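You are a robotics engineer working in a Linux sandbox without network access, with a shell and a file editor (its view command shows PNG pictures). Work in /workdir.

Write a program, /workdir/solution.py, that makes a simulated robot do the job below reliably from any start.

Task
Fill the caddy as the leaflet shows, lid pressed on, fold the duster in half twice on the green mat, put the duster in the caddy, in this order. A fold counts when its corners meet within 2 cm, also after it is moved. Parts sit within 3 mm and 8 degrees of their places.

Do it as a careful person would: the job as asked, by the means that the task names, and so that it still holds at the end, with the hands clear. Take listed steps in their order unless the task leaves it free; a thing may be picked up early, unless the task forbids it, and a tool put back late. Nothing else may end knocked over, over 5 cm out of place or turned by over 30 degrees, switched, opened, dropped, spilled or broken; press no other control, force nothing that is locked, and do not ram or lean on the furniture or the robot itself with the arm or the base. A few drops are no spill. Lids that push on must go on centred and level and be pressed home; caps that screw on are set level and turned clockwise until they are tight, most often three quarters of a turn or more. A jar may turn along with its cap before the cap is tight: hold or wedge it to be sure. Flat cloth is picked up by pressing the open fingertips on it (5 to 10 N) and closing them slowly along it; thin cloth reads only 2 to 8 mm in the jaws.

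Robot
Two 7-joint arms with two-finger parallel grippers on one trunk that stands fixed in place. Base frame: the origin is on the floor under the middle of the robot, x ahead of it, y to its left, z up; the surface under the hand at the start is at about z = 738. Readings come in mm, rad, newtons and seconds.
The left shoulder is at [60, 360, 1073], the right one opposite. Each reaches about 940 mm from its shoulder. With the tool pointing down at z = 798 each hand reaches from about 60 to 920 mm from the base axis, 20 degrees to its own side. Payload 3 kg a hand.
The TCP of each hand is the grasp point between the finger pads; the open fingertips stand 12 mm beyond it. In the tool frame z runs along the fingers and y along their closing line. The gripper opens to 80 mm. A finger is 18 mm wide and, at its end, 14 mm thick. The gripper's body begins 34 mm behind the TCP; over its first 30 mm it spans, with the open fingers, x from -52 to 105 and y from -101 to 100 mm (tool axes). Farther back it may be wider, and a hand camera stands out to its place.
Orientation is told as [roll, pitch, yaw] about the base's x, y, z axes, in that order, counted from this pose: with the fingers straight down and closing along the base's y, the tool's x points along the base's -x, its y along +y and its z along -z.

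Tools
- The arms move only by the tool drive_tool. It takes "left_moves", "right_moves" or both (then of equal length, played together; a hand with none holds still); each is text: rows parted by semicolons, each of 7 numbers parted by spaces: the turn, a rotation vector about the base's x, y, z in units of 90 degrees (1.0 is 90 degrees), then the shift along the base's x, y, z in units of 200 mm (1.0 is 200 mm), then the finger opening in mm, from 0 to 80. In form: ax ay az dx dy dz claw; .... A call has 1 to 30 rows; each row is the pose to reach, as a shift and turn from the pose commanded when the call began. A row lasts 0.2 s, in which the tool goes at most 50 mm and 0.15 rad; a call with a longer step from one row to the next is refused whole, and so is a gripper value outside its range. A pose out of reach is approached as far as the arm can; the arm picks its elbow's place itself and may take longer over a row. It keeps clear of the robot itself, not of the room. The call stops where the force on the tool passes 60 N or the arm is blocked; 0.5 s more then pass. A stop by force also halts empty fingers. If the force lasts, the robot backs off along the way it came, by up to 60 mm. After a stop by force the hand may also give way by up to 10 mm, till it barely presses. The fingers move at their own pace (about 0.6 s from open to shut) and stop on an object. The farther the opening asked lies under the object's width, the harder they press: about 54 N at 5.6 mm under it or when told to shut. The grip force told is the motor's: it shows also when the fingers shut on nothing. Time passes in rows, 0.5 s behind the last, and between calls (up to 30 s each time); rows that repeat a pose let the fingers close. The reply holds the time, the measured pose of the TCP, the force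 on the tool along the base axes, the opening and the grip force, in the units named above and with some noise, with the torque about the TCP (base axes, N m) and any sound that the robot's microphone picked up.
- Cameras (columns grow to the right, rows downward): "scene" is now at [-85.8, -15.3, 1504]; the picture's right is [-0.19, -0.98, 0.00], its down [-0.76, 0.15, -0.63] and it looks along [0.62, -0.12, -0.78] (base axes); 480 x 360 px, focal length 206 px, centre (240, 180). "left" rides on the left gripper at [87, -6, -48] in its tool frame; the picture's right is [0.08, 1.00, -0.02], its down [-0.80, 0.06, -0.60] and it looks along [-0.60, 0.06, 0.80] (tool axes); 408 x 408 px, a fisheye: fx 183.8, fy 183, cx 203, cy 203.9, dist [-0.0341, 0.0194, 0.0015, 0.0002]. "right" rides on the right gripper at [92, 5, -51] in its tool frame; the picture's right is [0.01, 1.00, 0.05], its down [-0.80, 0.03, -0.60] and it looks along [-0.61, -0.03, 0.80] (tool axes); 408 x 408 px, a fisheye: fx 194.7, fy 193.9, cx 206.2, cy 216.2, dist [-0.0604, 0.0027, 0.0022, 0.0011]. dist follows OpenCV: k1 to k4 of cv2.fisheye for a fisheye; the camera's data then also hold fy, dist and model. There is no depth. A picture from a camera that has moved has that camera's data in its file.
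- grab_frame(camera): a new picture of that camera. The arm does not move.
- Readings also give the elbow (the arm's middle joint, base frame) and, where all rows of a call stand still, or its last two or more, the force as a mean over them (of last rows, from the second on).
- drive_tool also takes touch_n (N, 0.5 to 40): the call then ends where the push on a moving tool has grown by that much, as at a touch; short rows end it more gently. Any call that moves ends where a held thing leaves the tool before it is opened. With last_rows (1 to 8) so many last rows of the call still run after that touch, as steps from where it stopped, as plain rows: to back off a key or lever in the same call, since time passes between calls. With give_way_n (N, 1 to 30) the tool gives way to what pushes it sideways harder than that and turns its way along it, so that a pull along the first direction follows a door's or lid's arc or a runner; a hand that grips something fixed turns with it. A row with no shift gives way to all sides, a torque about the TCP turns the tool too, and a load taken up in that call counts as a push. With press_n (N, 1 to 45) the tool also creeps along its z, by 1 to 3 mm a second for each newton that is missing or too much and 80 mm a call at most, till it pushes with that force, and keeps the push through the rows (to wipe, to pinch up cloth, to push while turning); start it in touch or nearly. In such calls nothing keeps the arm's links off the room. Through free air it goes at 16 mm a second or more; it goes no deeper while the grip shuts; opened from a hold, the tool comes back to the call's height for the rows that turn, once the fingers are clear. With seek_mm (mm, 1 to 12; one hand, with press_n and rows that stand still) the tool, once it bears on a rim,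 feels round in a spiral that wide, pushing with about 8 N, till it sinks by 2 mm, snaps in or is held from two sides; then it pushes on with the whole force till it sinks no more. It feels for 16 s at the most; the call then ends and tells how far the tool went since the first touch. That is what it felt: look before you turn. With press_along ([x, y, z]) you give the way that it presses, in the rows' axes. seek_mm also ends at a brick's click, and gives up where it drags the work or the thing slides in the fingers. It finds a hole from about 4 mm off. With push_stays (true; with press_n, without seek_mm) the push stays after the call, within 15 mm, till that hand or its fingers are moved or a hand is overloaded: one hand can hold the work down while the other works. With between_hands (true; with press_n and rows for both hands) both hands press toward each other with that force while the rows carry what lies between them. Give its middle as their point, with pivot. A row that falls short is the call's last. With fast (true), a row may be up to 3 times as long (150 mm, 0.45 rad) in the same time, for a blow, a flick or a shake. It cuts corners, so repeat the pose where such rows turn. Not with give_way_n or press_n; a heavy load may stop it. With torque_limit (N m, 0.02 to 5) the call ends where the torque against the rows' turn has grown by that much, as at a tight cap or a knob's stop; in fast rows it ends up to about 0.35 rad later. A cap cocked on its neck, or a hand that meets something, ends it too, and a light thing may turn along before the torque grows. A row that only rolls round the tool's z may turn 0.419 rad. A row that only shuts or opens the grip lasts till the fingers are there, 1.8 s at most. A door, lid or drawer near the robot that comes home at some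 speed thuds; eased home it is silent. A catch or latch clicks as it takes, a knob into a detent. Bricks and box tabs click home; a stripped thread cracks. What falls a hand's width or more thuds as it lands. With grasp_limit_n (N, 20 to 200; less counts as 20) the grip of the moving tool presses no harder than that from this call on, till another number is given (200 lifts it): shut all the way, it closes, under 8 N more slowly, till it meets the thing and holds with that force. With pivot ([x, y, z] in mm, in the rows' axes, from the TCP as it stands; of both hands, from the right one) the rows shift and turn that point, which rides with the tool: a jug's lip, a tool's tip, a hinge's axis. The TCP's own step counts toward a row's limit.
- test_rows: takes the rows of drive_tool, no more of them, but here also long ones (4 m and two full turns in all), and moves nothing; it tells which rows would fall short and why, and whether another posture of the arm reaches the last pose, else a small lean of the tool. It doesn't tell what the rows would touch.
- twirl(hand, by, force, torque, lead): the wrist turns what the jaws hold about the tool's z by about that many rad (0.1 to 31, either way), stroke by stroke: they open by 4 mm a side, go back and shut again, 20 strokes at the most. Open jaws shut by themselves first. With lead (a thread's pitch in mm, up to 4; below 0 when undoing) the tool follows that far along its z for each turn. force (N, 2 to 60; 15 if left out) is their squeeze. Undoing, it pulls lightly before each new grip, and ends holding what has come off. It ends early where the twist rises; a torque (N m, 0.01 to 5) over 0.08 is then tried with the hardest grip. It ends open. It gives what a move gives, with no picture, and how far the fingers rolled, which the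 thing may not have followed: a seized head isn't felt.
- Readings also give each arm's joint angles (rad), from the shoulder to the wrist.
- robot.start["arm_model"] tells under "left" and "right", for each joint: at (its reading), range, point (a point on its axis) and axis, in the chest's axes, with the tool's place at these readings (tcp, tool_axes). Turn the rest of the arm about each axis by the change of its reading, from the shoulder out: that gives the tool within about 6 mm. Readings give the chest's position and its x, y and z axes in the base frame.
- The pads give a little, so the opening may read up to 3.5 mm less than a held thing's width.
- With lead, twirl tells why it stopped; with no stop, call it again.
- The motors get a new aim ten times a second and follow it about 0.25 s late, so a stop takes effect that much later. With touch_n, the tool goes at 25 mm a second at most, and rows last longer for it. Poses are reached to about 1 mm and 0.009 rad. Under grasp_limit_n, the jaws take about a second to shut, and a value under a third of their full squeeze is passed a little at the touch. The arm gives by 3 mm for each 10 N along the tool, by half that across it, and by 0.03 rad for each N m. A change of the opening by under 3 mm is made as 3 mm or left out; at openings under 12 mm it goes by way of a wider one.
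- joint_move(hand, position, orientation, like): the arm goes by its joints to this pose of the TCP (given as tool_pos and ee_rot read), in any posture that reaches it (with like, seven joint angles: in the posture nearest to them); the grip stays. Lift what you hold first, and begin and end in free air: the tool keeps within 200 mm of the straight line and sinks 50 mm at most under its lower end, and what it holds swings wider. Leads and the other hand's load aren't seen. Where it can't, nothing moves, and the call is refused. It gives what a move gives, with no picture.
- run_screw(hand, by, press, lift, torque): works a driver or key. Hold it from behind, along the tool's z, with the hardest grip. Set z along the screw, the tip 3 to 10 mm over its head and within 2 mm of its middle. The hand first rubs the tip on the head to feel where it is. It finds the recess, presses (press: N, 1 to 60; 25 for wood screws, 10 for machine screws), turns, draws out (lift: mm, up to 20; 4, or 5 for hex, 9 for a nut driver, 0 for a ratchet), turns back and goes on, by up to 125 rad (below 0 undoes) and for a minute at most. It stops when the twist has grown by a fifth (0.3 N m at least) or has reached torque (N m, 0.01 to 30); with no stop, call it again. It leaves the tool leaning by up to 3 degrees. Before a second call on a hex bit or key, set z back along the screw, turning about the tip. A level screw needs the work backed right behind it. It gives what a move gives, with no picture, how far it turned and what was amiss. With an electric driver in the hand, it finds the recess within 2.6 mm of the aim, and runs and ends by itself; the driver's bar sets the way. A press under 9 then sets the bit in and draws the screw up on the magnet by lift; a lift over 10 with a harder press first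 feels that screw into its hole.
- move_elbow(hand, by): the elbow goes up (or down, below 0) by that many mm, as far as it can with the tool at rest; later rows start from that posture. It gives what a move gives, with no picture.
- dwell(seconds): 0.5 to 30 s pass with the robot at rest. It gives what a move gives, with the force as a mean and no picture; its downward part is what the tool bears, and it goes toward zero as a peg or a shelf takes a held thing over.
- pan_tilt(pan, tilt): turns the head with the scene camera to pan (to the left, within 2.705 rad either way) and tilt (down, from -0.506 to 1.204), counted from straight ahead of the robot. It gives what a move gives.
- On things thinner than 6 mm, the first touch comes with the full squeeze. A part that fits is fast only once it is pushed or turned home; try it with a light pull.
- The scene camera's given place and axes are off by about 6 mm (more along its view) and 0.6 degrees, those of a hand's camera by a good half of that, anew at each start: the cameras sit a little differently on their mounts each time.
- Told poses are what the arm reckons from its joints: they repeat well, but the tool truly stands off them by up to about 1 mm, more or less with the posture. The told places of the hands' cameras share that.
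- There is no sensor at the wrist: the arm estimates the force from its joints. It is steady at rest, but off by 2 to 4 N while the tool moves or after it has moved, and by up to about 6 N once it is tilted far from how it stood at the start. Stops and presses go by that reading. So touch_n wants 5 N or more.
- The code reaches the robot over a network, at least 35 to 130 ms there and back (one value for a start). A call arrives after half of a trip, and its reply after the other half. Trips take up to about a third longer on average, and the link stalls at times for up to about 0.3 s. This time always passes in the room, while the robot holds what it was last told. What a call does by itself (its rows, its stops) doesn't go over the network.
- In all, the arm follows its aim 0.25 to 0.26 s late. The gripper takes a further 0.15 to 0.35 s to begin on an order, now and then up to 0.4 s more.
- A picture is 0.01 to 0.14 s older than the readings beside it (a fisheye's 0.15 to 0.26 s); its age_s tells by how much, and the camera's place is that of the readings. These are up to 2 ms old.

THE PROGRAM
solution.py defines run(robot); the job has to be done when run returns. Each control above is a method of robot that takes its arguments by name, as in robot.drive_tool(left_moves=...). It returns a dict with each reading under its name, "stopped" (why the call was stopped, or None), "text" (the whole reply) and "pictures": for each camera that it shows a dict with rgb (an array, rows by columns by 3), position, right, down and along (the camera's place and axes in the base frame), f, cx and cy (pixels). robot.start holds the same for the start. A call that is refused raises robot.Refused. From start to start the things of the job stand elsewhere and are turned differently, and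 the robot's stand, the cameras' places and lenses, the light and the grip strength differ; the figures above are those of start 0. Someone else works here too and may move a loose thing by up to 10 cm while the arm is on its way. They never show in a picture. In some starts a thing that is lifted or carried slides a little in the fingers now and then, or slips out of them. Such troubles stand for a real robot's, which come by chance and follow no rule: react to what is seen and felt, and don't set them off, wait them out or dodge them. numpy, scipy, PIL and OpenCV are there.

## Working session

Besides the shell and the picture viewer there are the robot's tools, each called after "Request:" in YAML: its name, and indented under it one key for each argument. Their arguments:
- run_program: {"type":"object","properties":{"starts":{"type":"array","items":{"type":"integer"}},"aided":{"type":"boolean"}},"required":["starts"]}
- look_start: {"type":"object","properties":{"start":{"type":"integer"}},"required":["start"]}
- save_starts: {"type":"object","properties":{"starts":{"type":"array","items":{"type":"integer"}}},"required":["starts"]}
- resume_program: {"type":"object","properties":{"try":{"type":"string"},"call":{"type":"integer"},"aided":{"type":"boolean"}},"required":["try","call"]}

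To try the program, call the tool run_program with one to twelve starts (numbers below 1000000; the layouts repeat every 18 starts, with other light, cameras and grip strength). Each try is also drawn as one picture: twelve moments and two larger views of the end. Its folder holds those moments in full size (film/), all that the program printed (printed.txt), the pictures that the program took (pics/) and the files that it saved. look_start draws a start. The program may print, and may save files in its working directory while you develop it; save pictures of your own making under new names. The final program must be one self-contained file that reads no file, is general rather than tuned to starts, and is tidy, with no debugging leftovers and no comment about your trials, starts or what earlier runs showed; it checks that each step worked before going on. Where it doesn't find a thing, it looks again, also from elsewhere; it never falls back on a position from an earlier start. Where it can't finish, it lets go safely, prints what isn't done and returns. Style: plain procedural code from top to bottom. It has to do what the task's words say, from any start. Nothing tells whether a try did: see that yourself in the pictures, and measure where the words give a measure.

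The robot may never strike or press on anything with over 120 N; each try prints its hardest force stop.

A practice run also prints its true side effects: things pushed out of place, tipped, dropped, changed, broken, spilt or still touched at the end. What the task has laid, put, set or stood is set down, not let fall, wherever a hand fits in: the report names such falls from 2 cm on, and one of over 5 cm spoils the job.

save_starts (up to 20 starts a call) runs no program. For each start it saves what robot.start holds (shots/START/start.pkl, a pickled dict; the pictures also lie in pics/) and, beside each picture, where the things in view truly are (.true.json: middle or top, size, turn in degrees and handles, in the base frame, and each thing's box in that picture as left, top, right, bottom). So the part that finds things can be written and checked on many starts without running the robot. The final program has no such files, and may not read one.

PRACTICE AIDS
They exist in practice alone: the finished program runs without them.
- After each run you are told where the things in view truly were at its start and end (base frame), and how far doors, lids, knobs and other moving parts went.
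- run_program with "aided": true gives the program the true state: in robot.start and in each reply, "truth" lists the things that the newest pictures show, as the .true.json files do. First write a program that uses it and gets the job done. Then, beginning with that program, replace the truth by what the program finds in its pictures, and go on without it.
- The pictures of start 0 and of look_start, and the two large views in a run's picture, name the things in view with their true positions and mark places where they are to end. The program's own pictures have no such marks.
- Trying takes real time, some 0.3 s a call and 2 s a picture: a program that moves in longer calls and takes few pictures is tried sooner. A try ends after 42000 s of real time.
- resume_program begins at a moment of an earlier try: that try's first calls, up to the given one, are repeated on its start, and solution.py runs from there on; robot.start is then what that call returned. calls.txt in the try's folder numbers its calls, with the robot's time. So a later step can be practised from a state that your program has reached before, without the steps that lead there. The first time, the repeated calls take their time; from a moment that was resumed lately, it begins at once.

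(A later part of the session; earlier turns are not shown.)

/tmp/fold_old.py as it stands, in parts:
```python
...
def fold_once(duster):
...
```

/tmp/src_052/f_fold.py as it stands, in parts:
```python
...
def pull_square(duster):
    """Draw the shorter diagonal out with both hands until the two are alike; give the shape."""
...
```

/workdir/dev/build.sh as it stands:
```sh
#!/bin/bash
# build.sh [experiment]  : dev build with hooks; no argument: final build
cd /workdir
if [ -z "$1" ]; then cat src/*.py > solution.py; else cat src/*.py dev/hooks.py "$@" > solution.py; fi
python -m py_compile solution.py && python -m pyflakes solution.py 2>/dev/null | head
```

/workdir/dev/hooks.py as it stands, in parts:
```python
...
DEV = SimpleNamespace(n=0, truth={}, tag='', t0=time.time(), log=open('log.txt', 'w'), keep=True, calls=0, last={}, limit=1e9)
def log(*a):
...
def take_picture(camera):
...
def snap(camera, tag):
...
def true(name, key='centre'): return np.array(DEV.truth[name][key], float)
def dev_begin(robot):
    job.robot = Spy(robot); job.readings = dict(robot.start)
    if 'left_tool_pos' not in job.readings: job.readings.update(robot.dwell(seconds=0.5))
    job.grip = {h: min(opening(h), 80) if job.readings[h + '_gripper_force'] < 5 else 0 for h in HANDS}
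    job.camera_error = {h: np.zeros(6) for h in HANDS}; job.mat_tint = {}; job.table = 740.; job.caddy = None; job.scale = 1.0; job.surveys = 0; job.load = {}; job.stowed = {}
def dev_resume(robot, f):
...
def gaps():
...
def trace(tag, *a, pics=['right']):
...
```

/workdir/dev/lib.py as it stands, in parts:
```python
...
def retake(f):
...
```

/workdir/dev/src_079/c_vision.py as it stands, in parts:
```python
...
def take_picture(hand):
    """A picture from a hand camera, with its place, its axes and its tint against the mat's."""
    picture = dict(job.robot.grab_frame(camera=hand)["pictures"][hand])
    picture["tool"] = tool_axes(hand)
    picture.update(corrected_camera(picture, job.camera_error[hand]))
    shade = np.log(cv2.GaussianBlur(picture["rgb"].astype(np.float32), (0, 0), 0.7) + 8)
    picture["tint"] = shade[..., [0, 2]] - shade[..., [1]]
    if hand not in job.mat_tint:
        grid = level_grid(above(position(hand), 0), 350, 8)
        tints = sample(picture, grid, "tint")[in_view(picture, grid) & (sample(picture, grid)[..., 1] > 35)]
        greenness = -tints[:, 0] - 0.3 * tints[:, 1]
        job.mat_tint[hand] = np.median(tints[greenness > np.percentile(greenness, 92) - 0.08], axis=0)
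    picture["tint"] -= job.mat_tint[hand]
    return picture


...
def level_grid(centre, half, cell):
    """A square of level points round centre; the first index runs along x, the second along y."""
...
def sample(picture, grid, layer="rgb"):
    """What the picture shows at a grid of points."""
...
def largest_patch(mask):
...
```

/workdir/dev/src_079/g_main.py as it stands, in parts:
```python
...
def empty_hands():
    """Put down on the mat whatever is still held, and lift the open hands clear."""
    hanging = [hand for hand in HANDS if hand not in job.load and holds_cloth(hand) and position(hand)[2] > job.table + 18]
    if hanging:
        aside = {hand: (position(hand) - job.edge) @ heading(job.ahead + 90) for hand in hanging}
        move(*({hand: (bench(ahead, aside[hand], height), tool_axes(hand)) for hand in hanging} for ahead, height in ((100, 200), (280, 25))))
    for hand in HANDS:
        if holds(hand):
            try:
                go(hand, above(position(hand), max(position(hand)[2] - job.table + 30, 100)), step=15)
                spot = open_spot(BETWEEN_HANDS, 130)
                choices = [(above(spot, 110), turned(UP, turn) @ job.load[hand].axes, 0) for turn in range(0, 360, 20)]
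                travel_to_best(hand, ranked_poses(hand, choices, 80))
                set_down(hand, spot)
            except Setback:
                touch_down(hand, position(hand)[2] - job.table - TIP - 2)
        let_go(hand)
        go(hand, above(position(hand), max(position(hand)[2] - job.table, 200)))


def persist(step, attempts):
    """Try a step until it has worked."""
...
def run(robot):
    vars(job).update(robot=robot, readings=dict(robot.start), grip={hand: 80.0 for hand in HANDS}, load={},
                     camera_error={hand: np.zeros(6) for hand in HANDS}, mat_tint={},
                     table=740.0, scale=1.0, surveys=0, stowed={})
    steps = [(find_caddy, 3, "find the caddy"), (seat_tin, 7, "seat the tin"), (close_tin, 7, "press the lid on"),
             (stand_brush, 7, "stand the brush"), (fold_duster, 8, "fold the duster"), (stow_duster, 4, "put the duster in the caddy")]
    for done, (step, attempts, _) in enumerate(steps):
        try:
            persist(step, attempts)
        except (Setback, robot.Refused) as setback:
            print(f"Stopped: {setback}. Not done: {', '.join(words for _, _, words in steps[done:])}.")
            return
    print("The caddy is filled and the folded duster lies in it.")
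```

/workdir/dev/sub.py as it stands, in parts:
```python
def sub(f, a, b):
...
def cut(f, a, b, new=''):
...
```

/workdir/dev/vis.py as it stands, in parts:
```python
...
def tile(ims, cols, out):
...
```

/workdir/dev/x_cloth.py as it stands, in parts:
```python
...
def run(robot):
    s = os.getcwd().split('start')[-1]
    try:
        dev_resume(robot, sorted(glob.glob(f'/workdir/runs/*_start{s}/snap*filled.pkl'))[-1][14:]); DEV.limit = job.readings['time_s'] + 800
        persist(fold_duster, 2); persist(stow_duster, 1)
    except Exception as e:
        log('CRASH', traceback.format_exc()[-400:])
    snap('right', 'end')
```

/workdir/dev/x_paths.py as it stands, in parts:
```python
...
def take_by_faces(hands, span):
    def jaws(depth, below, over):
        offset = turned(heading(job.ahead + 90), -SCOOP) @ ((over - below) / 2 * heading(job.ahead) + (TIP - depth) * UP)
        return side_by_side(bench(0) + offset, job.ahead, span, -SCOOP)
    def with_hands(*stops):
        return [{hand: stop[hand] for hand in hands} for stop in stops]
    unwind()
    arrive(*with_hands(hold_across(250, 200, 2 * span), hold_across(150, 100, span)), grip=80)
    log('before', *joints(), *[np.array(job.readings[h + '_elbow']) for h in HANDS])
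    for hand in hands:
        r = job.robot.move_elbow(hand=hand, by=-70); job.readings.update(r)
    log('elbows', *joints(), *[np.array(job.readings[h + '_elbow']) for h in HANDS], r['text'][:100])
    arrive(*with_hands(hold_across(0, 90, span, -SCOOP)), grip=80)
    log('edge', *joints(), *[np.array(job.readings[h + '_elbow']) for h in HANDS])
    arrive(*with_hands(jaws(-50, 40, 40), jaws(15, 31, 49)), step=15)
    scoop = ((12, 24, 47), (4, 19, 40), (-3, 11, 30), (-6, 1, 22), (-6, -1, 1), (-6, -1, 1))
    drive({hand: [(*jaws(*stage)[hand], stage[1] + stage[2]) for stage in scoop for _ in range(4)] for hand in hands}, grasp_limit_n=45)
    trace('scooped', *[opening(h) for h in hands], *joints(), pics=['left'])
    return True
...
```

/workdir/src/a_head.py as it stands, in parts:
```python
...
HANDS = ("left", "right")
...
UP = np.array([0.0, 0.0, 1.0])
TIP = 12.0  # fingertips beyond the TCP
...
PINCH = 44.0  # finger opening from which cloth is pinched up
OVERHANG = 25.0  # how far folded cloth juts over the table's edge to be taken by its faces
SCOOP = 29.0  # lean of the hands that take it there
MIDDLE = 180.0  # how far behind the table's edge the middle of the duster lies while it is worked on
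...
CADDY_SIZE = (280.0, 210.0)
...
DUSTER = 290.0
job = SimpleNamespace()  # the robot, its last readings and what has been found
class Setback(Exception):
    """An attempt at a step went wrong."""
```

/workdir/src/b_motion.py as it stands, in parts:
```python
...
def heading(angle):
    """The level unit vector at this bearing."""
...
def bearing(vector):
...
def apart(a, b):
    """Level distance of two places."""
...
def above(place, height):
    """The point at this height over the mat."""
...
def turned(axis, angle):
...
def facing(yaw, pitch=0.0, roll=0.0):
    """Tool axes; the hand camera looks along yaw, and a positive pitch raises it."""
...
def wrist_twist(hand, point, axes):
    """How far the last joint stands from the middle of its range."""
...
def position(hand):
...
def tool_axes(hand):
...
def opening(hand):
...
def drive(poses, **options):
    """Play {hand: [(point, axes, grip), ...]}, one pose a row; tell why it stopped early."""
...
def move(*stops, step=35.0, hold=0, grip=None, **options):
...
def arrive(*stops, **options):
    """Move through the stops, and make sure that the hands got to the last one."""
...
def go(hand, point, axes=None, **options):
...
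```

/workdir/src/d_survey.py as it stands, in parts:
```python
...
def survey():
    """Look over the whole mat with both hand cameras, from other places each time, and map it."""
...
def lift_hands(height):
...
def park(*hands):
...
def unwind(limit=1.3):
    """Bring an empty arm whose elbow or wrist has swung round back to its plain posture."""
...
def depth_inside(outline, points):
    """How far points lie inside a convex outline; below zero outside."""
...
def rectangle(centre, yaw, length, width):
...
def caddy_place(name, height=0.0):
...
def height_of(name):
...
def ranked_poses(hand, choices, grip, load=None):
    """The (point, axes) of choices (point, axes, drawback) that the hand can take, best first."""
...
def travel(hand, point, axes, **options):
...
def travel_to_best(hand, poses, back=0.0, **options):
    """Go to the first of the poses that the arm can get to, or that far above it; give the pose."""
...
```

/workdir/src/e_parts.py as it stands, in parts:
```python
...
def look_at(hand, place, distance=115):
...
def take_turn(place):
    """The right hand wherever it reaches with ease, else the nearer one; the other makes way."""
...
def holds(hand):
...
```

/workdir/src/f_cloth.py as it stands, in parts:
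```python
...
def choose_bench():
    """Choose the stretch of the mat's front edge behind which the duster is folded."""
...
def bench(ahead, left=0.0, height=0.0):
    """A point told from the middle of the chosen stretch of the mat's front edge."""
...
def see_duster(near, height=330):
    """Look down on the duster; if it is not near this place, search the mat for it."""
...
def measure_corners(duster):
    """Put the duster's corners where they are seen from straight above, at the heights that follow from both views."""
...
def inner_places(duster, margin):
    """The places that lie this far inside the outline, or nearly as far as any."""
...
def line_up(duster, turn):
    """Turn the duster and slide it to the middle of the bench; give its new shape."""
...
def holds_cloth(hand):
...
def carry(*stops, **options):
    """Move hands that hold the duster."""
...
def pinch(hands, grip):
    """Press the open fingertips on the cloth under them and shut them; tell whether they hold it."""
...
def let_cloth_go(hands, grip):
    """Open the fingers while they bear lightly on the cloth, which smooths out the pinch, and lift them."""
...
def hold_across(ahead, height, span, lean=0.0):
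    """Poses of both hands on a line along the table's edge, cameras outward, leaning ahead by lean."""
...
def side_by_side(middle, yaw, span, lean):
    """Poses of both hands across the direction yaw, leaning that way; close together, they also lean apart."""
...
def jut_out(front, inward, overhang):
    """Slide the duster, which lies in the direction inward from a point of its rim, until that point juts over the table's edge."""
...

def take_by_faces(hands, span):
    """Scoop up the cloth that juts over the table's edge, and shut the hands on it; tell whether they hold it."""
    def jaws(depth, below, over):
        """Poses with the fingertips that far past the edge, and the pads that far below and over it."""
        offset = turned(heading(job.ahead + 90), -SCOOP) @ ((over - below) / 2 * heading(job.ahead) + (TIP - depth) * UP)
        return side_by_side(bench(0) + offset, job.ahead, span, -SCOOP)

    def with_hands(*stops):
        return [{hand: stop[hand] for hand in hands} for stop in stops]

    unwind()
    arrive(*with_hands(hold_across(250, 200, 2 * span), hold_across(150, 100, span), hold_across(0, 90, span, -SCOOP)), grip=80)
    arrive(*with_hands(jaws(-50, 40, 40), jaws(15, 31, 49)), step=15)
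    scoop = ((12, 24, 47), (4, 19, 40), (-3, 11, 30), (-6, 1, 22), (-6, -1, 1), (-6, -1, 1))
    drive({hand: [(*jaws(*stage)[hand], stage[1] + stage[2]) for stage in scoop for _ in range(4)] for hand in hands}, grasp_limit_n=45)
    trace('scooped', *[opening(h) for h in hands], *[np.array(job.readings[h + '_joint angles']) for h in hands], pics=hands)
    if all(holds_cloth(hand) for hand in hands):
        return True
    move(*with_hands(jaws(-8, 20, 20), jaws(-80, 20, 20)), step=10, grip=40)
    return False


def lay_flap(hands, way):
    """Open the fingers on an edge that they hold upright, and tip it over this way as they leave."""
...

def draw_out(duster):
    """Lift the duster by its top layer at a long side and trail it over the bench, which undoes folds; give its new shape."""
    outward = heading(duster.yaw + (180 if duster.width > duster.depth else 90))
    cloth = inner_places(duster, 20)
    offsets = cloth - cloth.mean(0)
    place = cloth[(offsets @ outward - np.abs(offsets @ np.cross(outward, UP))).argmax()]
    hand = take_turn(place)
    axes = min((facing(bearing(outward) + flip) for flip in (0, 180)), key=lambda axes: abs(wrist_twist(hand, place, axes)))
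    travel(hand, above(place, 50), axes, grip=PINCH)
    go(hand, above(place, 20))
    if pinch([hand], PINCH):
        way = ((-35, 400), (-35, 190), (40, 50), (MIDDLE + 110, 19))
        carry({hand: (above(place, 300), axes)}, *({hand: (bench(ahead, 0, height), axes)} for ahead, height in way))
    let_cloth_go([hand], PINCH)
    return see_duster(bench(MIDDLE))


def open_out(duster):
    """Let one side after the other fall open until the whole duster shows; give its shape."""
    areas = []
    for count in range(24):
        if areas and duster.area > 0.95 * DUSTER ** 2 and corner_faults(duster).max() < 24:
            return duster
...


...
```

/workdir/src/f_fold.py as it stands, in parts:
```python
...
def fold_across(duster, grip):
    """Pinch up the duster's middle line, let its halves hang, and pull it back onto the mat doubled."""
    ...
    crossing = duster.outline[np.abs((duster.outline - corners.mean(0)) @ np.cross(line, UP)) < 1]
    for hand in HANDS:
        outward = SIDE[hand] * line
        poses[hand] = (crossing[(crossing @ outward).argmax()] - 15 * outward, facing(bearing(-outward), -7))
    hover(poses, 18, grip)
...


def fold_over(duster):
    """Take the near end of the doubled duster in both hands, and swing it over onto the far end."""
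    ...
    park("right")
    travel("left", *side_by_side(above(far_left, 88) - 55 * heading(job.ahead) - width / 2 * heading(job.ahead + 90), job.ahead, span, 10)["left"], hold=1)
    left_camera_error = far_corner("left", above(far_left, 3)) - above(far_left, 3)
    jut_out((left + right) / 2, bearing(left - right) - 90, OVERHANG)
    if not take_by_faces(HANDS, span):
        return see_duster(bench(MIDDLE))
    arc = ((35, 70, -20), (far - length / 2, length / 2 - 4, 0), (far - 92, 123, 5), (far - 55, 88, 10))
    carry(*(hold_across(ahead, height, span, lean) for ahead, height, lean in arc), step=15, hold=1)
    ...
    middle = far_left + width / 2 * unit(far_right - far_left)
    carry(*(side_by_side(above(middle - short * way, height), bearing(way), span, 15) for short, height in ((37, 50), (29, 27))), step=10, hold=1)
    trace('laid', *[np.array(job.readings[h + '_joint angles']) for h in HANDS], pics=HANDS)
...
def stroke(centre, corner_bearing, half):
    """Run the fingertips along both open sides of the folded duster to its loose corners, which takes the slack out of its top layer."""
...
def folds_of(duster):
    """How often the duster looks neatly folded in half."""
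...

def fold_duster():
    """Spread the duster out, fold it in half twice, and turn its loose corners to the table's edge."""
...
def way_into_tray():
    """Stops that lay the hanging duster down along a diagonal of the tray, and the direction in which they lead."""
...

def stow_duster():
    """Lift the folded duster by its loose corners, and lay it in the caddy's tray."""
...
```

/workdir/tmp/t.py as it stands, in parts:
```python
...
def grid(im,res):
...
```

View /tmp/a.png

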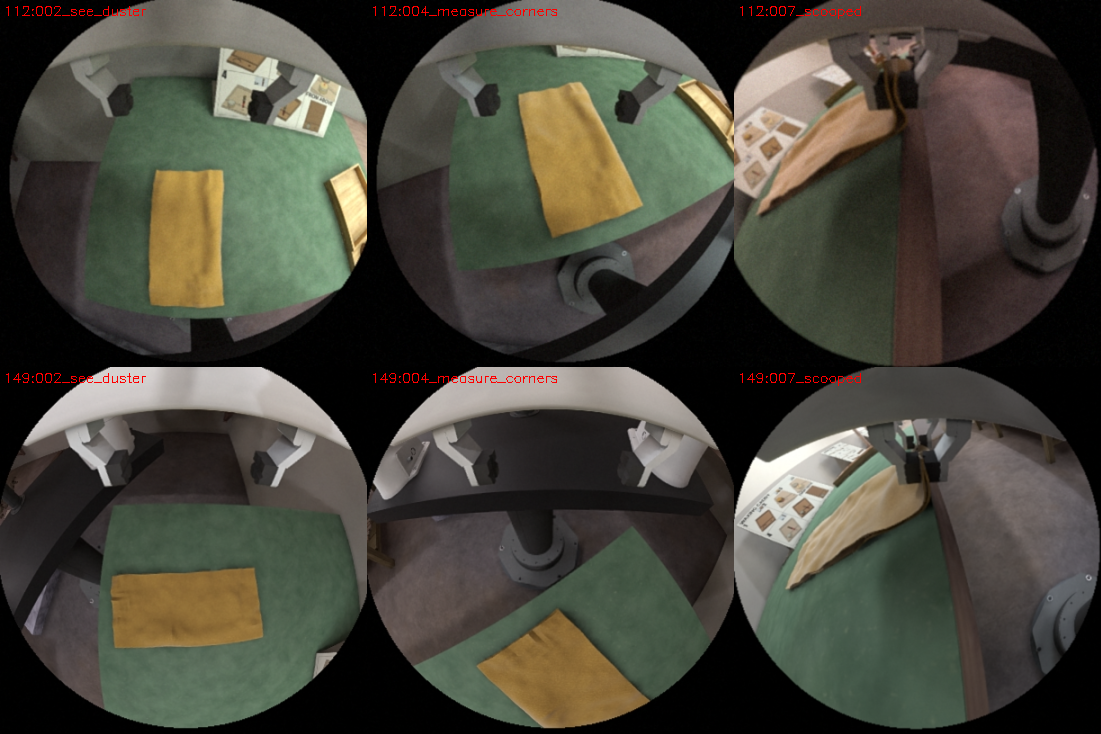

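```bash
cd /workdir && grep -H -E "scooped [0-9.]+ (\||\[)|lifted" runs/08*/log.txt runs/09[01]*/log.txt | cut -c6-60; grep -n "def look_at" -A16 src/e_parts.py; grep -n "def take_turn" -A12 src/e_parts.py; ls runs/091_start112/ runs/090*/ | grep -E "stow|STOW|PUT"; python dev/snaps.py 3 1.0 091_start112:stow_duster,PUT,STOWED 092:stow_duster,PUT,STOWED
```

```text
083_start34/log.txt:[90 783] scooped 4.50 [1.,0.6,-0.,2
083_start34/log.txt:[92 787] lifted 4.10 | [[101,-66,16
084_start34/log.txt:[39 782] scooped 6.50 [1.,0.5,-0.,2
084_start34/log.txt:[41 786] lifted 4.30 | [[110,-56,17
085_start34/log.txt:[39 783] scooped 4.30 [1.,0.5,-0.,2
085_start34/log.txt:[41 787] lifted 4.00 | [[99,-30,156
086_start34/log.txt:[30 760] scooped 7.70 [0.8,0.6,0.2,
086_start34/log.txt:[32 764] lifted 7.60 | [[106,52,31]
087_start34/log.txt:[30 760] scooped 8.50 [0.8,0.6,0.2,
087_start34/log.txt:[32 764] lifted 7.60 | [[103,47,27]
088_start34/log.txt:[30 760] scooped 4.10 [0.8,0.6,0.2,
088_start34/log.txt:[32 764] lifted 3.20 | [[127,53,29]
089_start34/log.txt:[72 815] scooped 4.50 [0.8,0.6,0.2,
089_start34/log.txt:[74 819] lifted 4.00 | [[113,58,29]
090_start34/log.txt:[47 793] scooped 4.30 [0.4,0.7,0.6,
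090_start34/log.txt:[49 798] lifted 4.30 | [[179,-6,273
091_start112/log.txt:[506 864] scooped 4.30 [-1.2,-0.7,
091_start112/log.txt:[508 870] lifted 4.30 | [[179,-5,2
15:def look_at(hand, place, distance=115):
16-    travel_to_best(hand, viewpoints(hand, place, distance), hold=1)
17-    return take_picture(hand)
18-
19-
20-def take_turn(place):
21-    """The right hand wherever it reaches with ease, else the nearer one; the other makes way."""
22-    right_reaches = apart(place, SHOULDER["right"]) < max(740, apart(place, SHOULDER["left"]))
23-    unwind()
24-    park("left" if right_reaches else "right")
25-    return "right" if right_reaches else "left"
26-
27-
28-def close_looks(guesses, height, distance):
29-    """Look down on one guess after the other; give the hand, its picture and the point at that height each time."""
30-    for guess in guesses:
31-        hand, near = take_turn(guess), above(guess, ground(guess) + height)
20:def take_turn(place):
21-    """The right hand wherever it reaches with ease, else the nearer one; the other makes way."""
22-    right_reaches = apart(place, SHOULDER["right"]) < max(740, apart(place, SHOULDER["left"]))
23-    unwind()
24-    park("left" if right_reaches else "right")
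25-    return "right" if right_reaches else "left"
26-
27-
28-def close_looks(guesses, height, distance):
29-    """Look down on one guess after the other; give the hand, its picture and the point at that height each time."""
30-    for guess in guesses:
31-        hand, near = take_turn(guess), above(guess, ground(guess) + height)
32-        try:
snap_001_right_stow_duster.pkl
snap_015_right_STOWED.pkl
snap_112_right_stow_duster.pkl
snap_121_right_PUT.pkl
snap_122_right_stow_duster.pkl
```

View /tmp/a.png

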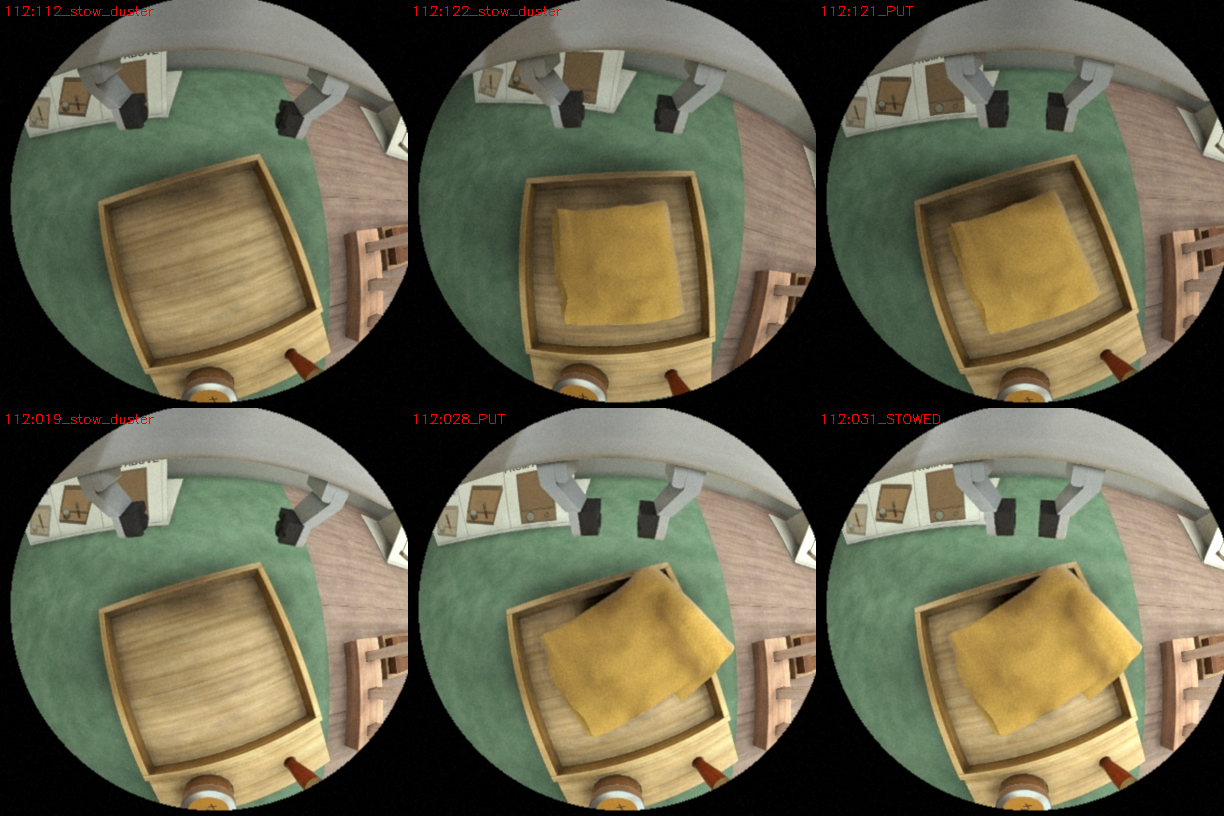

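```bash
cd /workdir && cat > /tmp/m.py <<'EOF'
exec(open('/workdir/dev/lib.py').read())
ims=[]
for r,a,b in (('091_start112','112','121'),('092_start112','019','031'),('090_start34','001','015')):
    e,f=[retake(glob.glob(f'/workdir/runs/{r}/snap_{n}*')[0]) for n in (a,b)]
    tray=caddy_place('tray',height_of('tray')); grid=level_grid(tray+10*UP,170,2)
    d=sample(f,grid,'tint')-sample(e,grid,'tint'); change=ndimage.gaussian_filter(d@[1,-1],1.5)
    c=change[70:100,70:100]; print(r,np.median(c),c.std(),np.median(d[70:100,70:100],axis=(0,1)),np.median(change))
    cov=largest_patch(change>0.5*np.median(c))
    ins=depth_inside(rectangle(tray,job.caddy.yaw,*[job.scale*CADDY_SIZE[1]]*2),grid[cov]); print(np.sqrt(cov.sum()*4),np.percentile(ins,[0,1,3]))
    ims+= [cv2.resize(cv2.applyColorMap((change*400+60).clip(0,255).astype(np.uint8),cv2.COLORMAP_JET),None,fx=2,fy=2)]
vis.tile(ims,3,'/tmp/a.png')
EOF
python /tmp/m.py
```

```text
091_start112 0.3765889599619122 0.02577067776883197 [ 0.06 -0.32] 0.004330048009057351
142.0563268566381 [38.72 40.92 42.42]
092_start112 0.3998220150902204 0.026317996339513424 [ 0.07 -0.33] 0.0061369172739817795
156.43529013620935 [ 8.81 13.92 16.51]
090_start34 0.7312254819806856 0.01808898417609816 [-0.   -0.73] 0.0027472682508427027
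141.2515486640766 [24.47 27.15 29.05]
```

View /tmp/a.png

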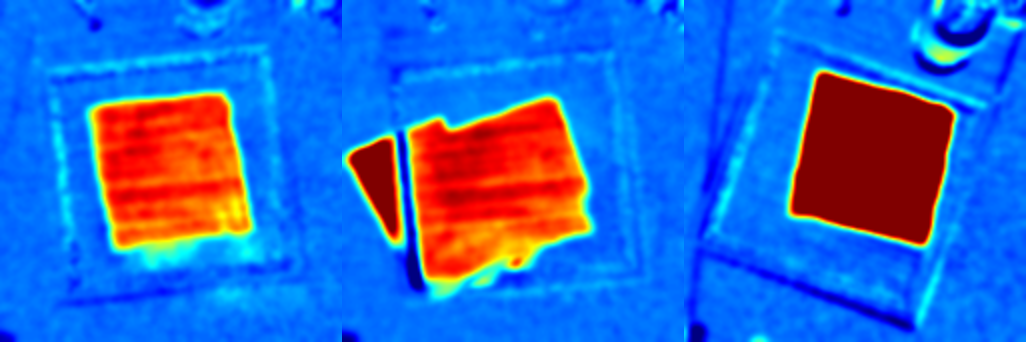

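```bash
cd /workdir && cp -r src dev/src_092 && cat > /tmp/e.py <<'EOF'
exec(open('/workdir/dev/sub.py').read())
sub('src/c_vision.py','''    picture["tool"] = tool_axes(hand)
''','''    picture.update(tcp=position(hand), tool=tool_axes(hand))
''')
sub('src/f_cloth.py','''def take_by_faces(hands, span):
    """Scoop up the cloth that juts over the table's edge, and shut the hands on it; tell whether they hold it."""''','''def take_by_faces(hands, span, thickness):
    """Scoop up the cloth that juts over the table's edge, and shut the hands on it; tell whether they hold at least this much."""''')
sub('src/f_cloth.py','''    arrive(*with_hands(hold_across(250, 200, 2 * span), hold_across(150, 100, span), hold_across(0, 90, span, -SCOOP)), grip=80)
''','''    arrive(*with_hands(hold_across(250, 200, 2 * span), hold_across(150, 100, span)), grip=80)
    for hand in hands:
        with suppress(job.robot.Refused):
            job.readings.update(job.robot.move_elbow(hand=hand, by=-90))  # spares the wrist, which bends only so far outward
    arrive(*with_hands(hold_across(0, 90, span, -SCOOP)))
''')
sub('src/f_cloth.py','''    if all(holds_cloth(hand) for hand in hands):
        return True
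    move(*with_hands(jaws(-8, 20, 20), jaws(-80, 20, 20)), step=10, grip=40)''','''    if all(holds_cloth(hand) and opening(hand) > thickness for hand in hands):
        return True
    move(*with_hands(jaws(-8, 20, 20), jaws(-80, 20, 20)), step=10, grip=40)''')
sub('src/f_fold.py','above(far_left, 88) - 55 * heading','above(far_left, 90) - 82 * heading')
sub('src/f_fold.py','take_by_faces(HANDS, span)','take_by_faces(HANDS, span, 2.2)')
sub('src/f_fold.py','(far - 92, 123, 5), (far - 55, 88, 10)','(far - 118, 120, 5), (far - 82, 90, 10)')
sub('src/f_fold.py','((37, 50), (29, 27))','((46, 50), (29, 27))')
cut('src/f_cloth.py','def draw_out','def open_out','''def trail(hand):
    """Pinch up the cloth under the hand, lift it high and trail it over the bench, which undoes folds."""
    if pinch([hand], PINCH):
        way = [above(position(hand), 400)] + [bench(ahead, 0, height) for ahead, height in ((-35, 400), (-35, 190), (40, 50), (MIDDLE + 110, 19))]
        carry(*({hand: (point, tool_axes(hand))} for point in way))
    let_cloth_go([hand], PINCH)


def draw_out(duster):
    """Trail the duster by its top layer at a long side; give its new shape."""
    outward = heading(duster.yaw + (180 if duster.width > duster.depth else 90))
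    cloth = inner_places(duster, 20)
    offsets = cloth - cloth.mean(0)
    place = cloth[(offsets @ outward - np.abs(offsets @ np.cross(outward, UP))).argmax()]
    hand = take_turn(place)
    axes = min((facing(bearing(outward) + flip) for flip in (0, 180)), key=lambda axes: abs(wrist_twist(hand, place, axes)))
    travel(hand, above(place, 50), axes, grip=PINCH)
    go(hand, above(place, 20))
    trail(hand)
    return see_duster(bench(MIDDLE))


''')
cut('src/f_fold.py','def stow_duster',None,'''def lift_by_corners():
    """Slide the folded duster's loose corners over the table's edge, take all four, and lift it by them."""
    for overhang, thickness in ((OVERHANG + 7, 3.6), (OVERHANG + 15, 3.6), (OVERHANG + 20, 0)):
        duster = see_duster(bench(MIDDLE), 280)
        if apart(duster.centre, bench(MIDDLE)) > 40:
            duster = line_up(duster, 0)
        corners = measure_corners(duster).corners
        corners = np.roll(corners, -(corners @ heading(job.ahead)).argmin(), axis=0)
        trace('READY', pics=[])
        jut_out(corners[0], bearing(corners[2] - corners[0]), overhang)
        if take_by_faces(["right"], 0, thickness):
            way = ((50, 75, -20), (180, 210, 0), (180, 270, 0))
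            return carry(*({"right": hold_across(ahead, height, 0, lean)["right"]} for ahead, height, lean in way), step=15)
    raise Setback("the folded duster was not caught at the table's edge")


def lay_in_tray():
    """Lay the hanging duster down in the tray, and smooth it."""
    trace('lifted', opening("right"))
    stops, way = way_into_tray()
    carry(stops[0], step=20, hold=4)
    carry(*stops[1:], step=12)
    trace('laid')
    lay_flap(["right"], way)
    cloth_in_tray(); trace('PUT', 'duster' in DEV.truth and (true('duster') - caddy_place("tray")) @ np.array([way, np.cross(UP, way)]).T, pics=[])
    stroke(caddy_place("tray", height_of("tray")), bearing(way), 75)


def cloth_in_tray():
    """The places, 2 mm apart, that the duster covers in and round the tray, told from how the empty tray looked."""
    unwind(1.6)
    travel("right", job.empty_tray["tcp"], job.empty_tray["tool"], hold=1)
    grid = level_grid(caddy_place("tray", height_of("tray") + 10), 170, 2)
    change = sample(take_picture("right"), grid, "tint") - sample(job.empty_tray, grid, "tint")
    change = ndimage.gaussian_filter(change @ [1, -1], 1.5)
    covered = ndimage.binary_opening(change > max(0.08, 0.5 * np.percentile(change[45:-45, 45:-45], 80)), iterations=3)
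    log('contrast', np.percentile(change[45:-45, 45:-45], 80), 2 * np.sqrt(covered.sum()))
    return grid[largest_patch(ndimage.binary_closing(covered, iterations=5))]


def stow_duster():
    """Put the folded duster in the caddy's tray; if it has come undone, fold it anew."""
    tray = caddy_place("tray", height_of("tray"))
    lift_hands(150)
    park("left")
    job.empty_tray = job.empty_tray or look_at("right", tray, 220)
    if len(cloth_in_tray()) < 1000:
        if folds_of(see_duster(bench(MIDDLE), 280)) != 2:
            fold_duster()
        lift_by_corners()
        lay_in_tray()
    cloth = cloth_in_tray()
    if len(cloth) < 1000:
        raise Setback("the duster does not lie in the tray")
    margin = depth_inside(rectangle(tray, job.caddy.yaw, *[job.scale * CADDY_SIZE[1]] * 2), cloth).min()
    sides = cv2.minAreaRect(cloth[:, :2].astype(np.float32))[1]
    trace('STOWED', margin, np.array(sides), pics=[])
    if margin < -10 or np.abs(np.array(sides) - DUSTER / 2).max() > 35:
        choices = [(above(cloth.mean(0), height_of("tray") + 35), facing(yaw), 0) for yaw in range(0, 360, 15)]
        travel_to_best("right", ranked_poses("right", choices, PINCH), grip=PINCH)
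        trail("right")
        raise Setback("the duster did not lie folded in the tray")
    park("right")
''')
sub('src/g_main.py','stowed={})','stowed={}, caddy=None, empty_tray=None)')
sub('dev/hooks.py','job.load = {}; job.stowed = {}','job.load = {}; job.stowed = {}; job.empty_tray = None')
EOF
python /tmp/e.py && dev/build.sh dev/x_once.py; grep -n "job.caddy = \|caddy=None" src/*.py; sed -n 1,14p src/e_parts.py
```

```text
src/e_parts.py:100:    job.caddy = None
src/g_main.py:38:                     table=740.0, scale=1.0, surveys=0, stowed={}, caddy=None, empty_tray=None)
# ---------------------------------------------------------------- close looks

def viewpoints(hand, place, distance=115):
    """Poses that bring the hand camera over a place, or as nearly so as reach and room allow."""
    choices = []
    inward = heading(bearing(SHOULDER[hand] - place))
    for short, pitch in ((0, 10), (0, 25), (50, 10), (50, 30), (100, -10)):
        for yaw in range(0, 360, 15):
            axes = facing(yaw, pitch)
            if short < 100 or heading(yaw) @ inward < -0.7:
                choices.append((place + distance * UP + short * inward - axes @ CAMERA, axes, 1.5 * short + 2 * abs(pitch - 10)))
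    return ranked_poses(hand, choices, 80, job.load.get(hand))
```

```bash
cd /workdir && cat > /tmp/e.py <<'EOF'
exec(open('/workdir/dev/sub.py').read())
cut('src/f_fold.py','def fold_duster','# ------------------------------------------------------','''def fold_once():
    """Spread the duster out, fold it in half, and turn it lengthwise; give its shape."""
    survey()
    choose_bench()
    duster = open_out(see_duster(bench(MIDDLE)))
    for grip in (PINCH, 54, 64):
        duster = fold_across(pull_square(duster), grip)
        if duster.area < 0.75 * DUSTER ** 2:
            break
    trace('ONCE', duster.depth, duster.width, duster.area / duster.depth / duster.width, pics=[])
    if folds_of(duster) != 1:
        raise Setback("the first fold went wrong")
    return line_up(duster, job.ahead - 90 - duster.yaw)


def fold_again():
    """Fold the doubled duster in half again, and turn its loose corners to the table's edge."""
    duster = see_duster(bench(MIDDLE))
    if apart(duster.centre, bench(MIDDLE)) > 25:
        duster = line_up(duster, job.ahead - duster.yaw)
    if folds_of(duster) != 1:
        duster = fold_once()
    duster = fold_over(duster)
    trace('TWICE', duster.depth, duster.width, duster.area / duster.depth / duster.width, pics=[])
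    if folds_of(duster) != 2:
        raise Setback("the second fold went wrong")
    stroke(duster.centre, duster.yaw + 45, (duster.depth + duster.width) / 4)
    line_up(duster, job.ahead + 135 - duster.yaw)


''')
sub('src/f_fold.py','            fold_duster()','            fold_again()')
sub('src/g_main.py','''(fold_duster, 8, "fold the duster"), (stow_duster''','''(fold_once, 6, "fold the duster in half"),
             (fold_again, 5, "fold it in half again"), (stow_duster''')
cut('src/g_main.py','        aside = {hand','    for hand in HANDS:\n        if holds(hand)','''        middle = np.mean([position(hand) for hand in hanging], axis=0)
        height = max(middle[2] - job.table, 160)
        way = (above(middle, height), bench(150, 0, height), bench(0, 0, 25))
        move(*({hand: (point + position(hand) - middle, tool_axes(hand)) for hand in hanging} for point in way), step=20)
''')
EOF
python /tmp/e.py
cat > dev/x_once.py <<'EOF'
import glob
def run(robot):
    s = os.getcwd().split('start')[-1]
    try:
        dev_resume(robot, sorted(glob.glob(f'/workdir/runs/*_start{s}/snap*hang.pkl'))[-1][14:]); DEV.limit = job.readings['time_s'] + 500; DEV.short = 1
        duster = see_duster(bench(120), 280)
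        line_up(duster, job.ahead - 90 - duster.yaw)
        persist(fold_again, 1); persist(stow_duster, 1)
    except Exception as e:
        log('CRASH', traceback.format_exc()[-400:])
    snap('right', 'end')
EOF
cat > dev/x_full.py <<'EOF'
def run(robot):
    try:
        dev_begin(robot); DEV.keep = False; DEV.limit = 800
        persist(find_caddy, 3)
        for step in (seat_tin, close_tin, stand_brush): persist(step, 7)
        DEV.keep = True; snap('right', 'filled'); log('FILLED', job.scale); DEV.short = 1
        DEV.limit = job.readings['time_s'] + 1000
        persist(fold_once, 3); persist(fold_again, 2); persist(stow_duster, 2); log('DONE')
    except Exception as e:
        log('CRASH', traceback.format_exc()[-600:])
    DEV.keep = True; snap('right', 'end')
EOF
sed -i 's/persist(fold_duster, 2)/persist(fold_once, 2); persist(fold_again, 1)/' dev/x_cloth.py; dev/build.sh dev/x_once.py; sed -n 1,14p src/g_main.py
```

```text
# ---------------------------------------------------------------- the job

def empty_hands():
    """Put down on the mat whatever is still held, and lift the open hands clear."""
    hanging = [hand for hand in HANDS if hand not in job.load and holds_cloth(hand) and position(hand)[2] > job.table + 18]
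    if hanging:
        middle = np.mean([position(hand) for hand in hanging], axis=0)
        height = max(middle[2] - job.table, 160)
        way = (above(middle, height), bench(150, 0, height), bench(0, 0, 25))
        move(*({hand: (point + position(hand) - middle, tool_axes(hand)) for hand in hanging} for point in way), step=20)
    for hand in HANDS:
        if holds(hand):
            try:
                go(hand, above(position(hand), max(position(hand)[2] - job.table + 30, 100)), step=15)
```

Request:
resume_program:
  try: "091_start149"
  call: 350
  aided: true

```text
start 149: the program ran to its end; ended at 813 s after 133 calls; force stops 0; side effects: none; picture: runs/096_start149/film.png
truly, at the start (base frame, mm): wax tin middle [673.0, 106.0, 755.0], turned 174.0 degrees; wax brush middle [559.0, 245.0, 743.0], turned -154.0 degrees; tin lid middle [783.0, 326.0, 740.0], turned 39.0 degrees; duster middle [474.0, 114.0, 750.0], its own corners [[538.0, 211.0, 735.0], [567.0, 152.0, 756.0], [413.0, 39.0, 735.0], [387.0, 166.0, 735.0]], 26% lying open; green mat top [782.0, 21.0, 734.0], turned -56.0 degrees; caddy top [898.0, -287.0, 740.0], turned -54.0 degrees; caddy middle [868.0, -309.0, 749.0], turned -54.0 degrees
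truly, at the end (base frame, mm): wax tin middle [752.0, -338.0, 767.0], turned -164.0 degrees; duster middle [377.0, 24.0, 728.0], its own corners [[354.0, 5.0, 663.0], [362.0, 7.0, 664.0], [343.0, 0.0, 675.0], [344.0, 1.0, 664.0]], 21% lying open; green mat top [782.0, 21.0, 734.0], turned -56.0 degrees; caddy top [900.0, -287.0, 740.0], turned -54.0 degrees
```

```bash
cd /workdir && cut -c1-330 runs/096*/log.txt
```

```text
[45 657] scooped 2.90 7.10 [-0.2,0.8,1.,2.6,-1.9,1.1,1.4] [-0.7,1.1,1.,2.4,-2.4,0.6,-0.] | [[265,63,2],[262,61,1],[-10,71,21],[-12,69,26]] 0.47 [4,6,273,278,276,275]
[48 663] far end [[264,63,3],[261,-80,3]] 146.16 263.68 [-2.1,-6.,0.] | [[265,64,2],[262,61,1],[182,73,90],[183,71,94]] 0.26 [4,5,120,123,121,122]
[51 665] laid [-0.9,1.1,1.,2.3,-1.1,0.6,-0.1] [0.,1.4,1.,1.2,-0.8,1.3,-1.1] | [[263,69,2],[260,66,1],[235,64,31],[238,62,34]] 0.26 [4,4,39,41,41,40]
[54 678] wound left [-2.2,0.8,2.1,2.3,-0.7,1.4,0.2]
[55 678] FELL lift_hands<unwind<travel_to_best [-2.2,0.8,2.1,2.3,-0.7,1.4,0.2] [0.4,1.2,0.9,0.4,-0.6,1.9,-1.3]  as far as the arm can: row 6 (row 6: the arm is stretched; short by 30.0 mm and 0.0 rad) left joints allow a turn about the tool's z of: [4.189, -2.094] right joints all
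[57 690] unwound left [-0.2,-0.,0.3,2.,0.,1.2,0.1]
[60 696] TWICE 149.49 154.34 0.96 | [[264,68,2],[261,65,1],[257,65,6],[265,65,4]] 0.26 [4,8,6,4,8,5]
[60 696] wound right [-1.5,-0.7,2.3,1.6,0.4,1.1,-1.4]
[61 696] FELL lift_hands<unwind<travel_to_best [-0.2,-0.,0.3,2.,0.,1.2,0.1] [-1.5,-0.7,2.3,1.5,0.3,1.2,-1.4] he arm can: row 2 (row 2: the arm would meet the other arm; short by 19.0 mm and 0.0 rad) left joints allow a turn about the tool's z of: [3.665, -1.92] right joints allo
[63 707] unwound right [0.,-0.,0.1,2.,0.,1.2,0.1]
[70 719] stroked | [[264,68,2],[261,65,1],[257,65,6],[265,65,4]] 0.26 [4,8,6,4,8,5]
[77 729] stroked | [[264,68,2],[261,65,1],[258,65,6],[265,65,4]] 0.26 [4,7,6,4,8,5]
[93 754] contrast 0.00 0.00
[113 771] READY | [[77,2,2],[82,3,1],[84,0,6],[80,6,4]] 0.26 [5,8,6,4,8,5]
[124 799] scooped 4.50 [-0.3,0.9,1.,2.4,-2.3,0.8,0.3] | [[-10,-1,22],[-6,-2,13],[-17,-5,39],[-20,0,41]] 0.24 [10,7,28,21,19,31]
[126 804] lifted 4.30 | [[178,-2,273],[177,-2,264],[180,-5,291],[179,-1,294]] 0.09 [9,6,27,21,19,30]
[127 804] SHORT in_reach<way_into_tray<lay_in_tray right hand would fall short: row 10, 11, 12 (row 10: the arm is stretched; short by 23.0 mm and 0.035 rad; another posture of the arm reaches the last
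[127 804] SETBACK stow_duster the tray is out of reach
[132 813] CRASH  File "solution.py", line 1516, in persist
    return step()
  File "solution.py", line 1475, in stow_duster
    lay_in_tray()
    ~~~~~~~~~~~^^
  File "solution.py", line 1444, in lay_in_tray
    stops, way = way_into_tray()
                 ~~~~~~~~~~~~~^^
  File "solution.py", line 1422, in way_into_tray
    raise Setback("the tray is out of reach")
<run_path>.Setback: the tray is out of reach
```

```bash
cd /workdir && ls runs/096*/ | tr '\n' ' ' | sed 's/snap_//g; s/.pkl//g'; python dev/snaps.py 3 1.1 096:TWICE,scooped,lifted 091_start112:lifted 090:scooped; tail -22 runs/096*/calls.txt | head -16 | tr '\n' ';'
```

```text
calls.txt film film.png log.txt pics printed.txt 001_right_see_duster 002_right_see_duster 003_right_see_duster 004_right_measure_corners 005_right_measure_corners 006_right_measure_corners 007_right_measure_corners 008_left_far_corner 009_left_scooped 010_right_scooped 011_left_far_corner 012_right_far_corner 013_left_laid 014_right_laid 015_right_see_duster 016_right_stroked 017_right_stroked 018_right_see_duster 019_right_stow_duster 020_right_cloth_in_tray 021_right_see_duster 022_right_see_duster 023_right_measure_corners 024_right_measure_corners 025_right_measure_corners 026_right_measure_corners 027_right_scooped 028_right_lifted 029_right_end solution.py 462 770.7 s drive_tool;463 770.8 s grab_frame;464 771.6 s drive_tool;465 776.8 s drive_tool;466 781.0 s drive_tool;467 782.8 s drive_tool;468 783.8 s drive_tool;469 787.9 s drive_tool;470 789.4 s move_elbow;471 790.9 s drive_tool;472 793.3 s drive_tool;473 798.7 s drive_tool;474 798.7 s grab_frame;475 803.9 s drive_tool;476 803.9 s grab_frame;477 804.0 s test_rows;
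```

View /tmp/a.png

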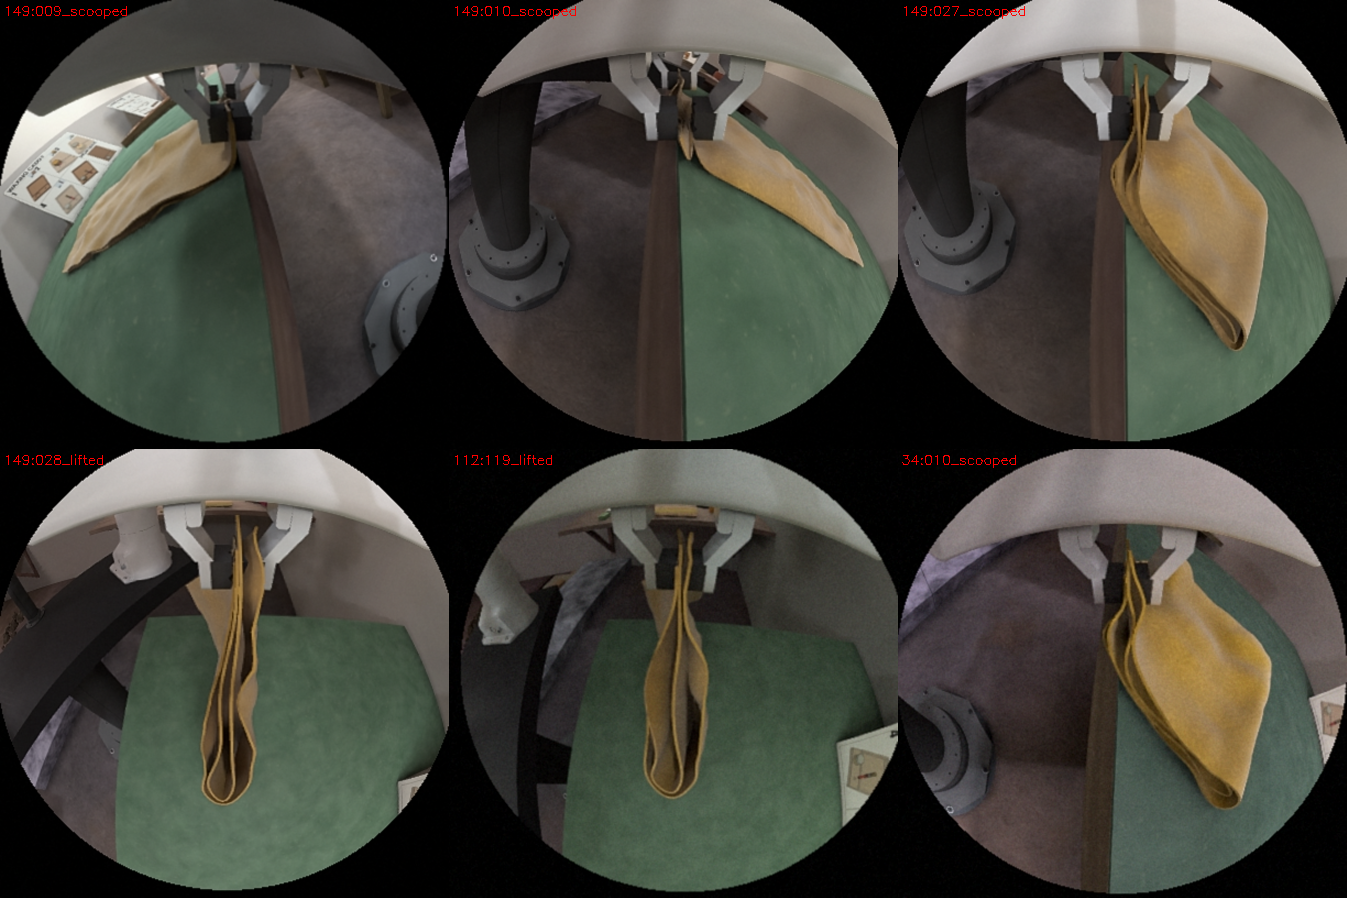

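```bash
cd /workdir && cat > dev/x_scoop.py <<'EOF'
import glob
def joints(): return np.array(job.readings['right_joint angles'])
def tips(tag, lean=None):
    snap('right', tag); c = true('duster', 'own_corners') - job.edge; c = np.c_[c @ heading(job.ahead), c @ heading(job.ahead + 90), c[:, 2]]
    if not hasattr(DEV, 'order'): DEV.order = np.argsort(c[:, 2])
    c = c[DEV.order]
    log(tag, opening('right'), c.round().astype(int), 'R', np.hypot(c[:, 0], c[:, 2]).round().astype(int), gaps().max())
def run(robot):
    s = os.getcwd().split('start')[-1]
    try:
        dev_resume(robot, sorted(glob.glob(f'/workdir/runs/*_start{s}/snap*hang.pkl'))[-1][14:]); DEV.limit = job.readings['time_s'] + 800; DEV.short = 1
        new = ((-50, 40), (4, 37), (11, 30), (5, 26), (-2, 21), (-8, 14), (-8, 6), (-6, 1))
        steep = ((-50, 40), (12, 38), (20, 30), (12, 26), (4, 21), (-4, 14), (-6, 6), (-6, 1))
        for name, overhang, lean, path in (('steep30', 30, 42, steep), ('new25', 25, 29, new), ('new32', 32, 29, new), ('steep36', 36, 42, steep)):
            duster = see_duster(bench(MIDDLE), 280)
            if apart(duster.centre, bench(MIDDLE)) > 40: duster = line_up(duster, 0)
            corners = measure_corners(duster).corners
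            corners = np.roll(corners, -(corners @ heading(job.ahead)).argmin(), axis=0)
            tips('ready')
            jut_out(corners[0], bearing(corners[2] - corners[0]), overhang)
            def jaws(depth, below, grip=80):
                offset = turned(heading(job.ahead + 90), -lean) @ ((grip / 2 - below) * heading(job.ahead) + (TIP - depth) * UP)
                return side_by_side(bench(0) + offset, job.ahead, 0, -lean)['right']
            unwind()
            arrive(*({'right': s['right']} for s in (hold_across(150, 100, 0),)), grip=80)
            job.readings.update(job.robot.move_elbow(hand='right', by=-90))
            arrive({'right': hold_across(0, 90, 0, -lean)['right']}, {'right': jaws(*path[0])}, step=15)
            tips('jut')
            arrive(*({'right': jaws(*stage)} for stage in path[1:3]), step=8, hold=1)
            arrive(*({'right': jaws(*stage)} for stage in path[3:]), step=3, hold=1)
            tips('up')
            drive({'right': [(*jaws(-6, min(grip - 1, 1), grip), grip) for grip in (64, 48, 32, 16, 0, 0) for _ in range(3)]}, grasp_limit_n=45)
            tips(name); log(joints())
            move({'right': jaws(-8, 15, 60)}, {'right': jaws(-80, 20, 60)}, step=10, grip=60)
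    except Exception as e:
        log('CRASH', traceback.format_exc()[-400:])
EOF
dev/build.sh dev/x_scoop.py
```

```text
(no output)
```

Request:
resume_program:
  try: "096_start149"
  call: 443
  aided: true

```text
start 149: the program ran to its end; ended at 1043 s after 176 calls; force stops 0; side effects: none; picture: runs/097_start149/film.png
truly, at the start (base frame, mm): wax tin middle [673.0, 106.0, 755.0], turned 174.0 degrees; wax brush middle [559.0, 245.0, 743.0], turned -154.0 degrees; tin lid middle [783.0, 326.0, 740.0], turned 39.0 degrees; duster middle [474.0, 114.0, 750.0], its own corners [[538.0, 211.0, 735.0], [567.0, 152.0, 756.0], [413.0, 39.0, 735.0], [387.0, 166.0, 735.0]], 26% lying open; green mat top [782.0, 21.0, 734.0], turned -56.0 degrees; caddy top [898.0, -287.0, 740.0], turned -54.0 degrees; caddy middle [868.0, -309.0, 749.0], turned -54.0 degrees
truly, at the end (base frame, mm): wax tin middle [752.0, -338.0, 767.0], turned -164.0 degrees; wax brush middle [814.0, -422.0, 800.0], turned 54.0 degrees; tin lid middle [752.0, -338.0, 786.0], turned 126.0 degrees; duster middle [406.0, 46.0, 737.0], its own corners [[339.0, 2.0, 717.0], [340.0, 4.0, 717.0], [338.0, -4.0, 722.0], [334.0, 0.0, 718.0]], 25% lying open; green mat top [782.0, 21.0, 734.0], turned -56.0 degrees; caddy top [900.0, -287.0, 740.0], turned -54.0 degrees
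```

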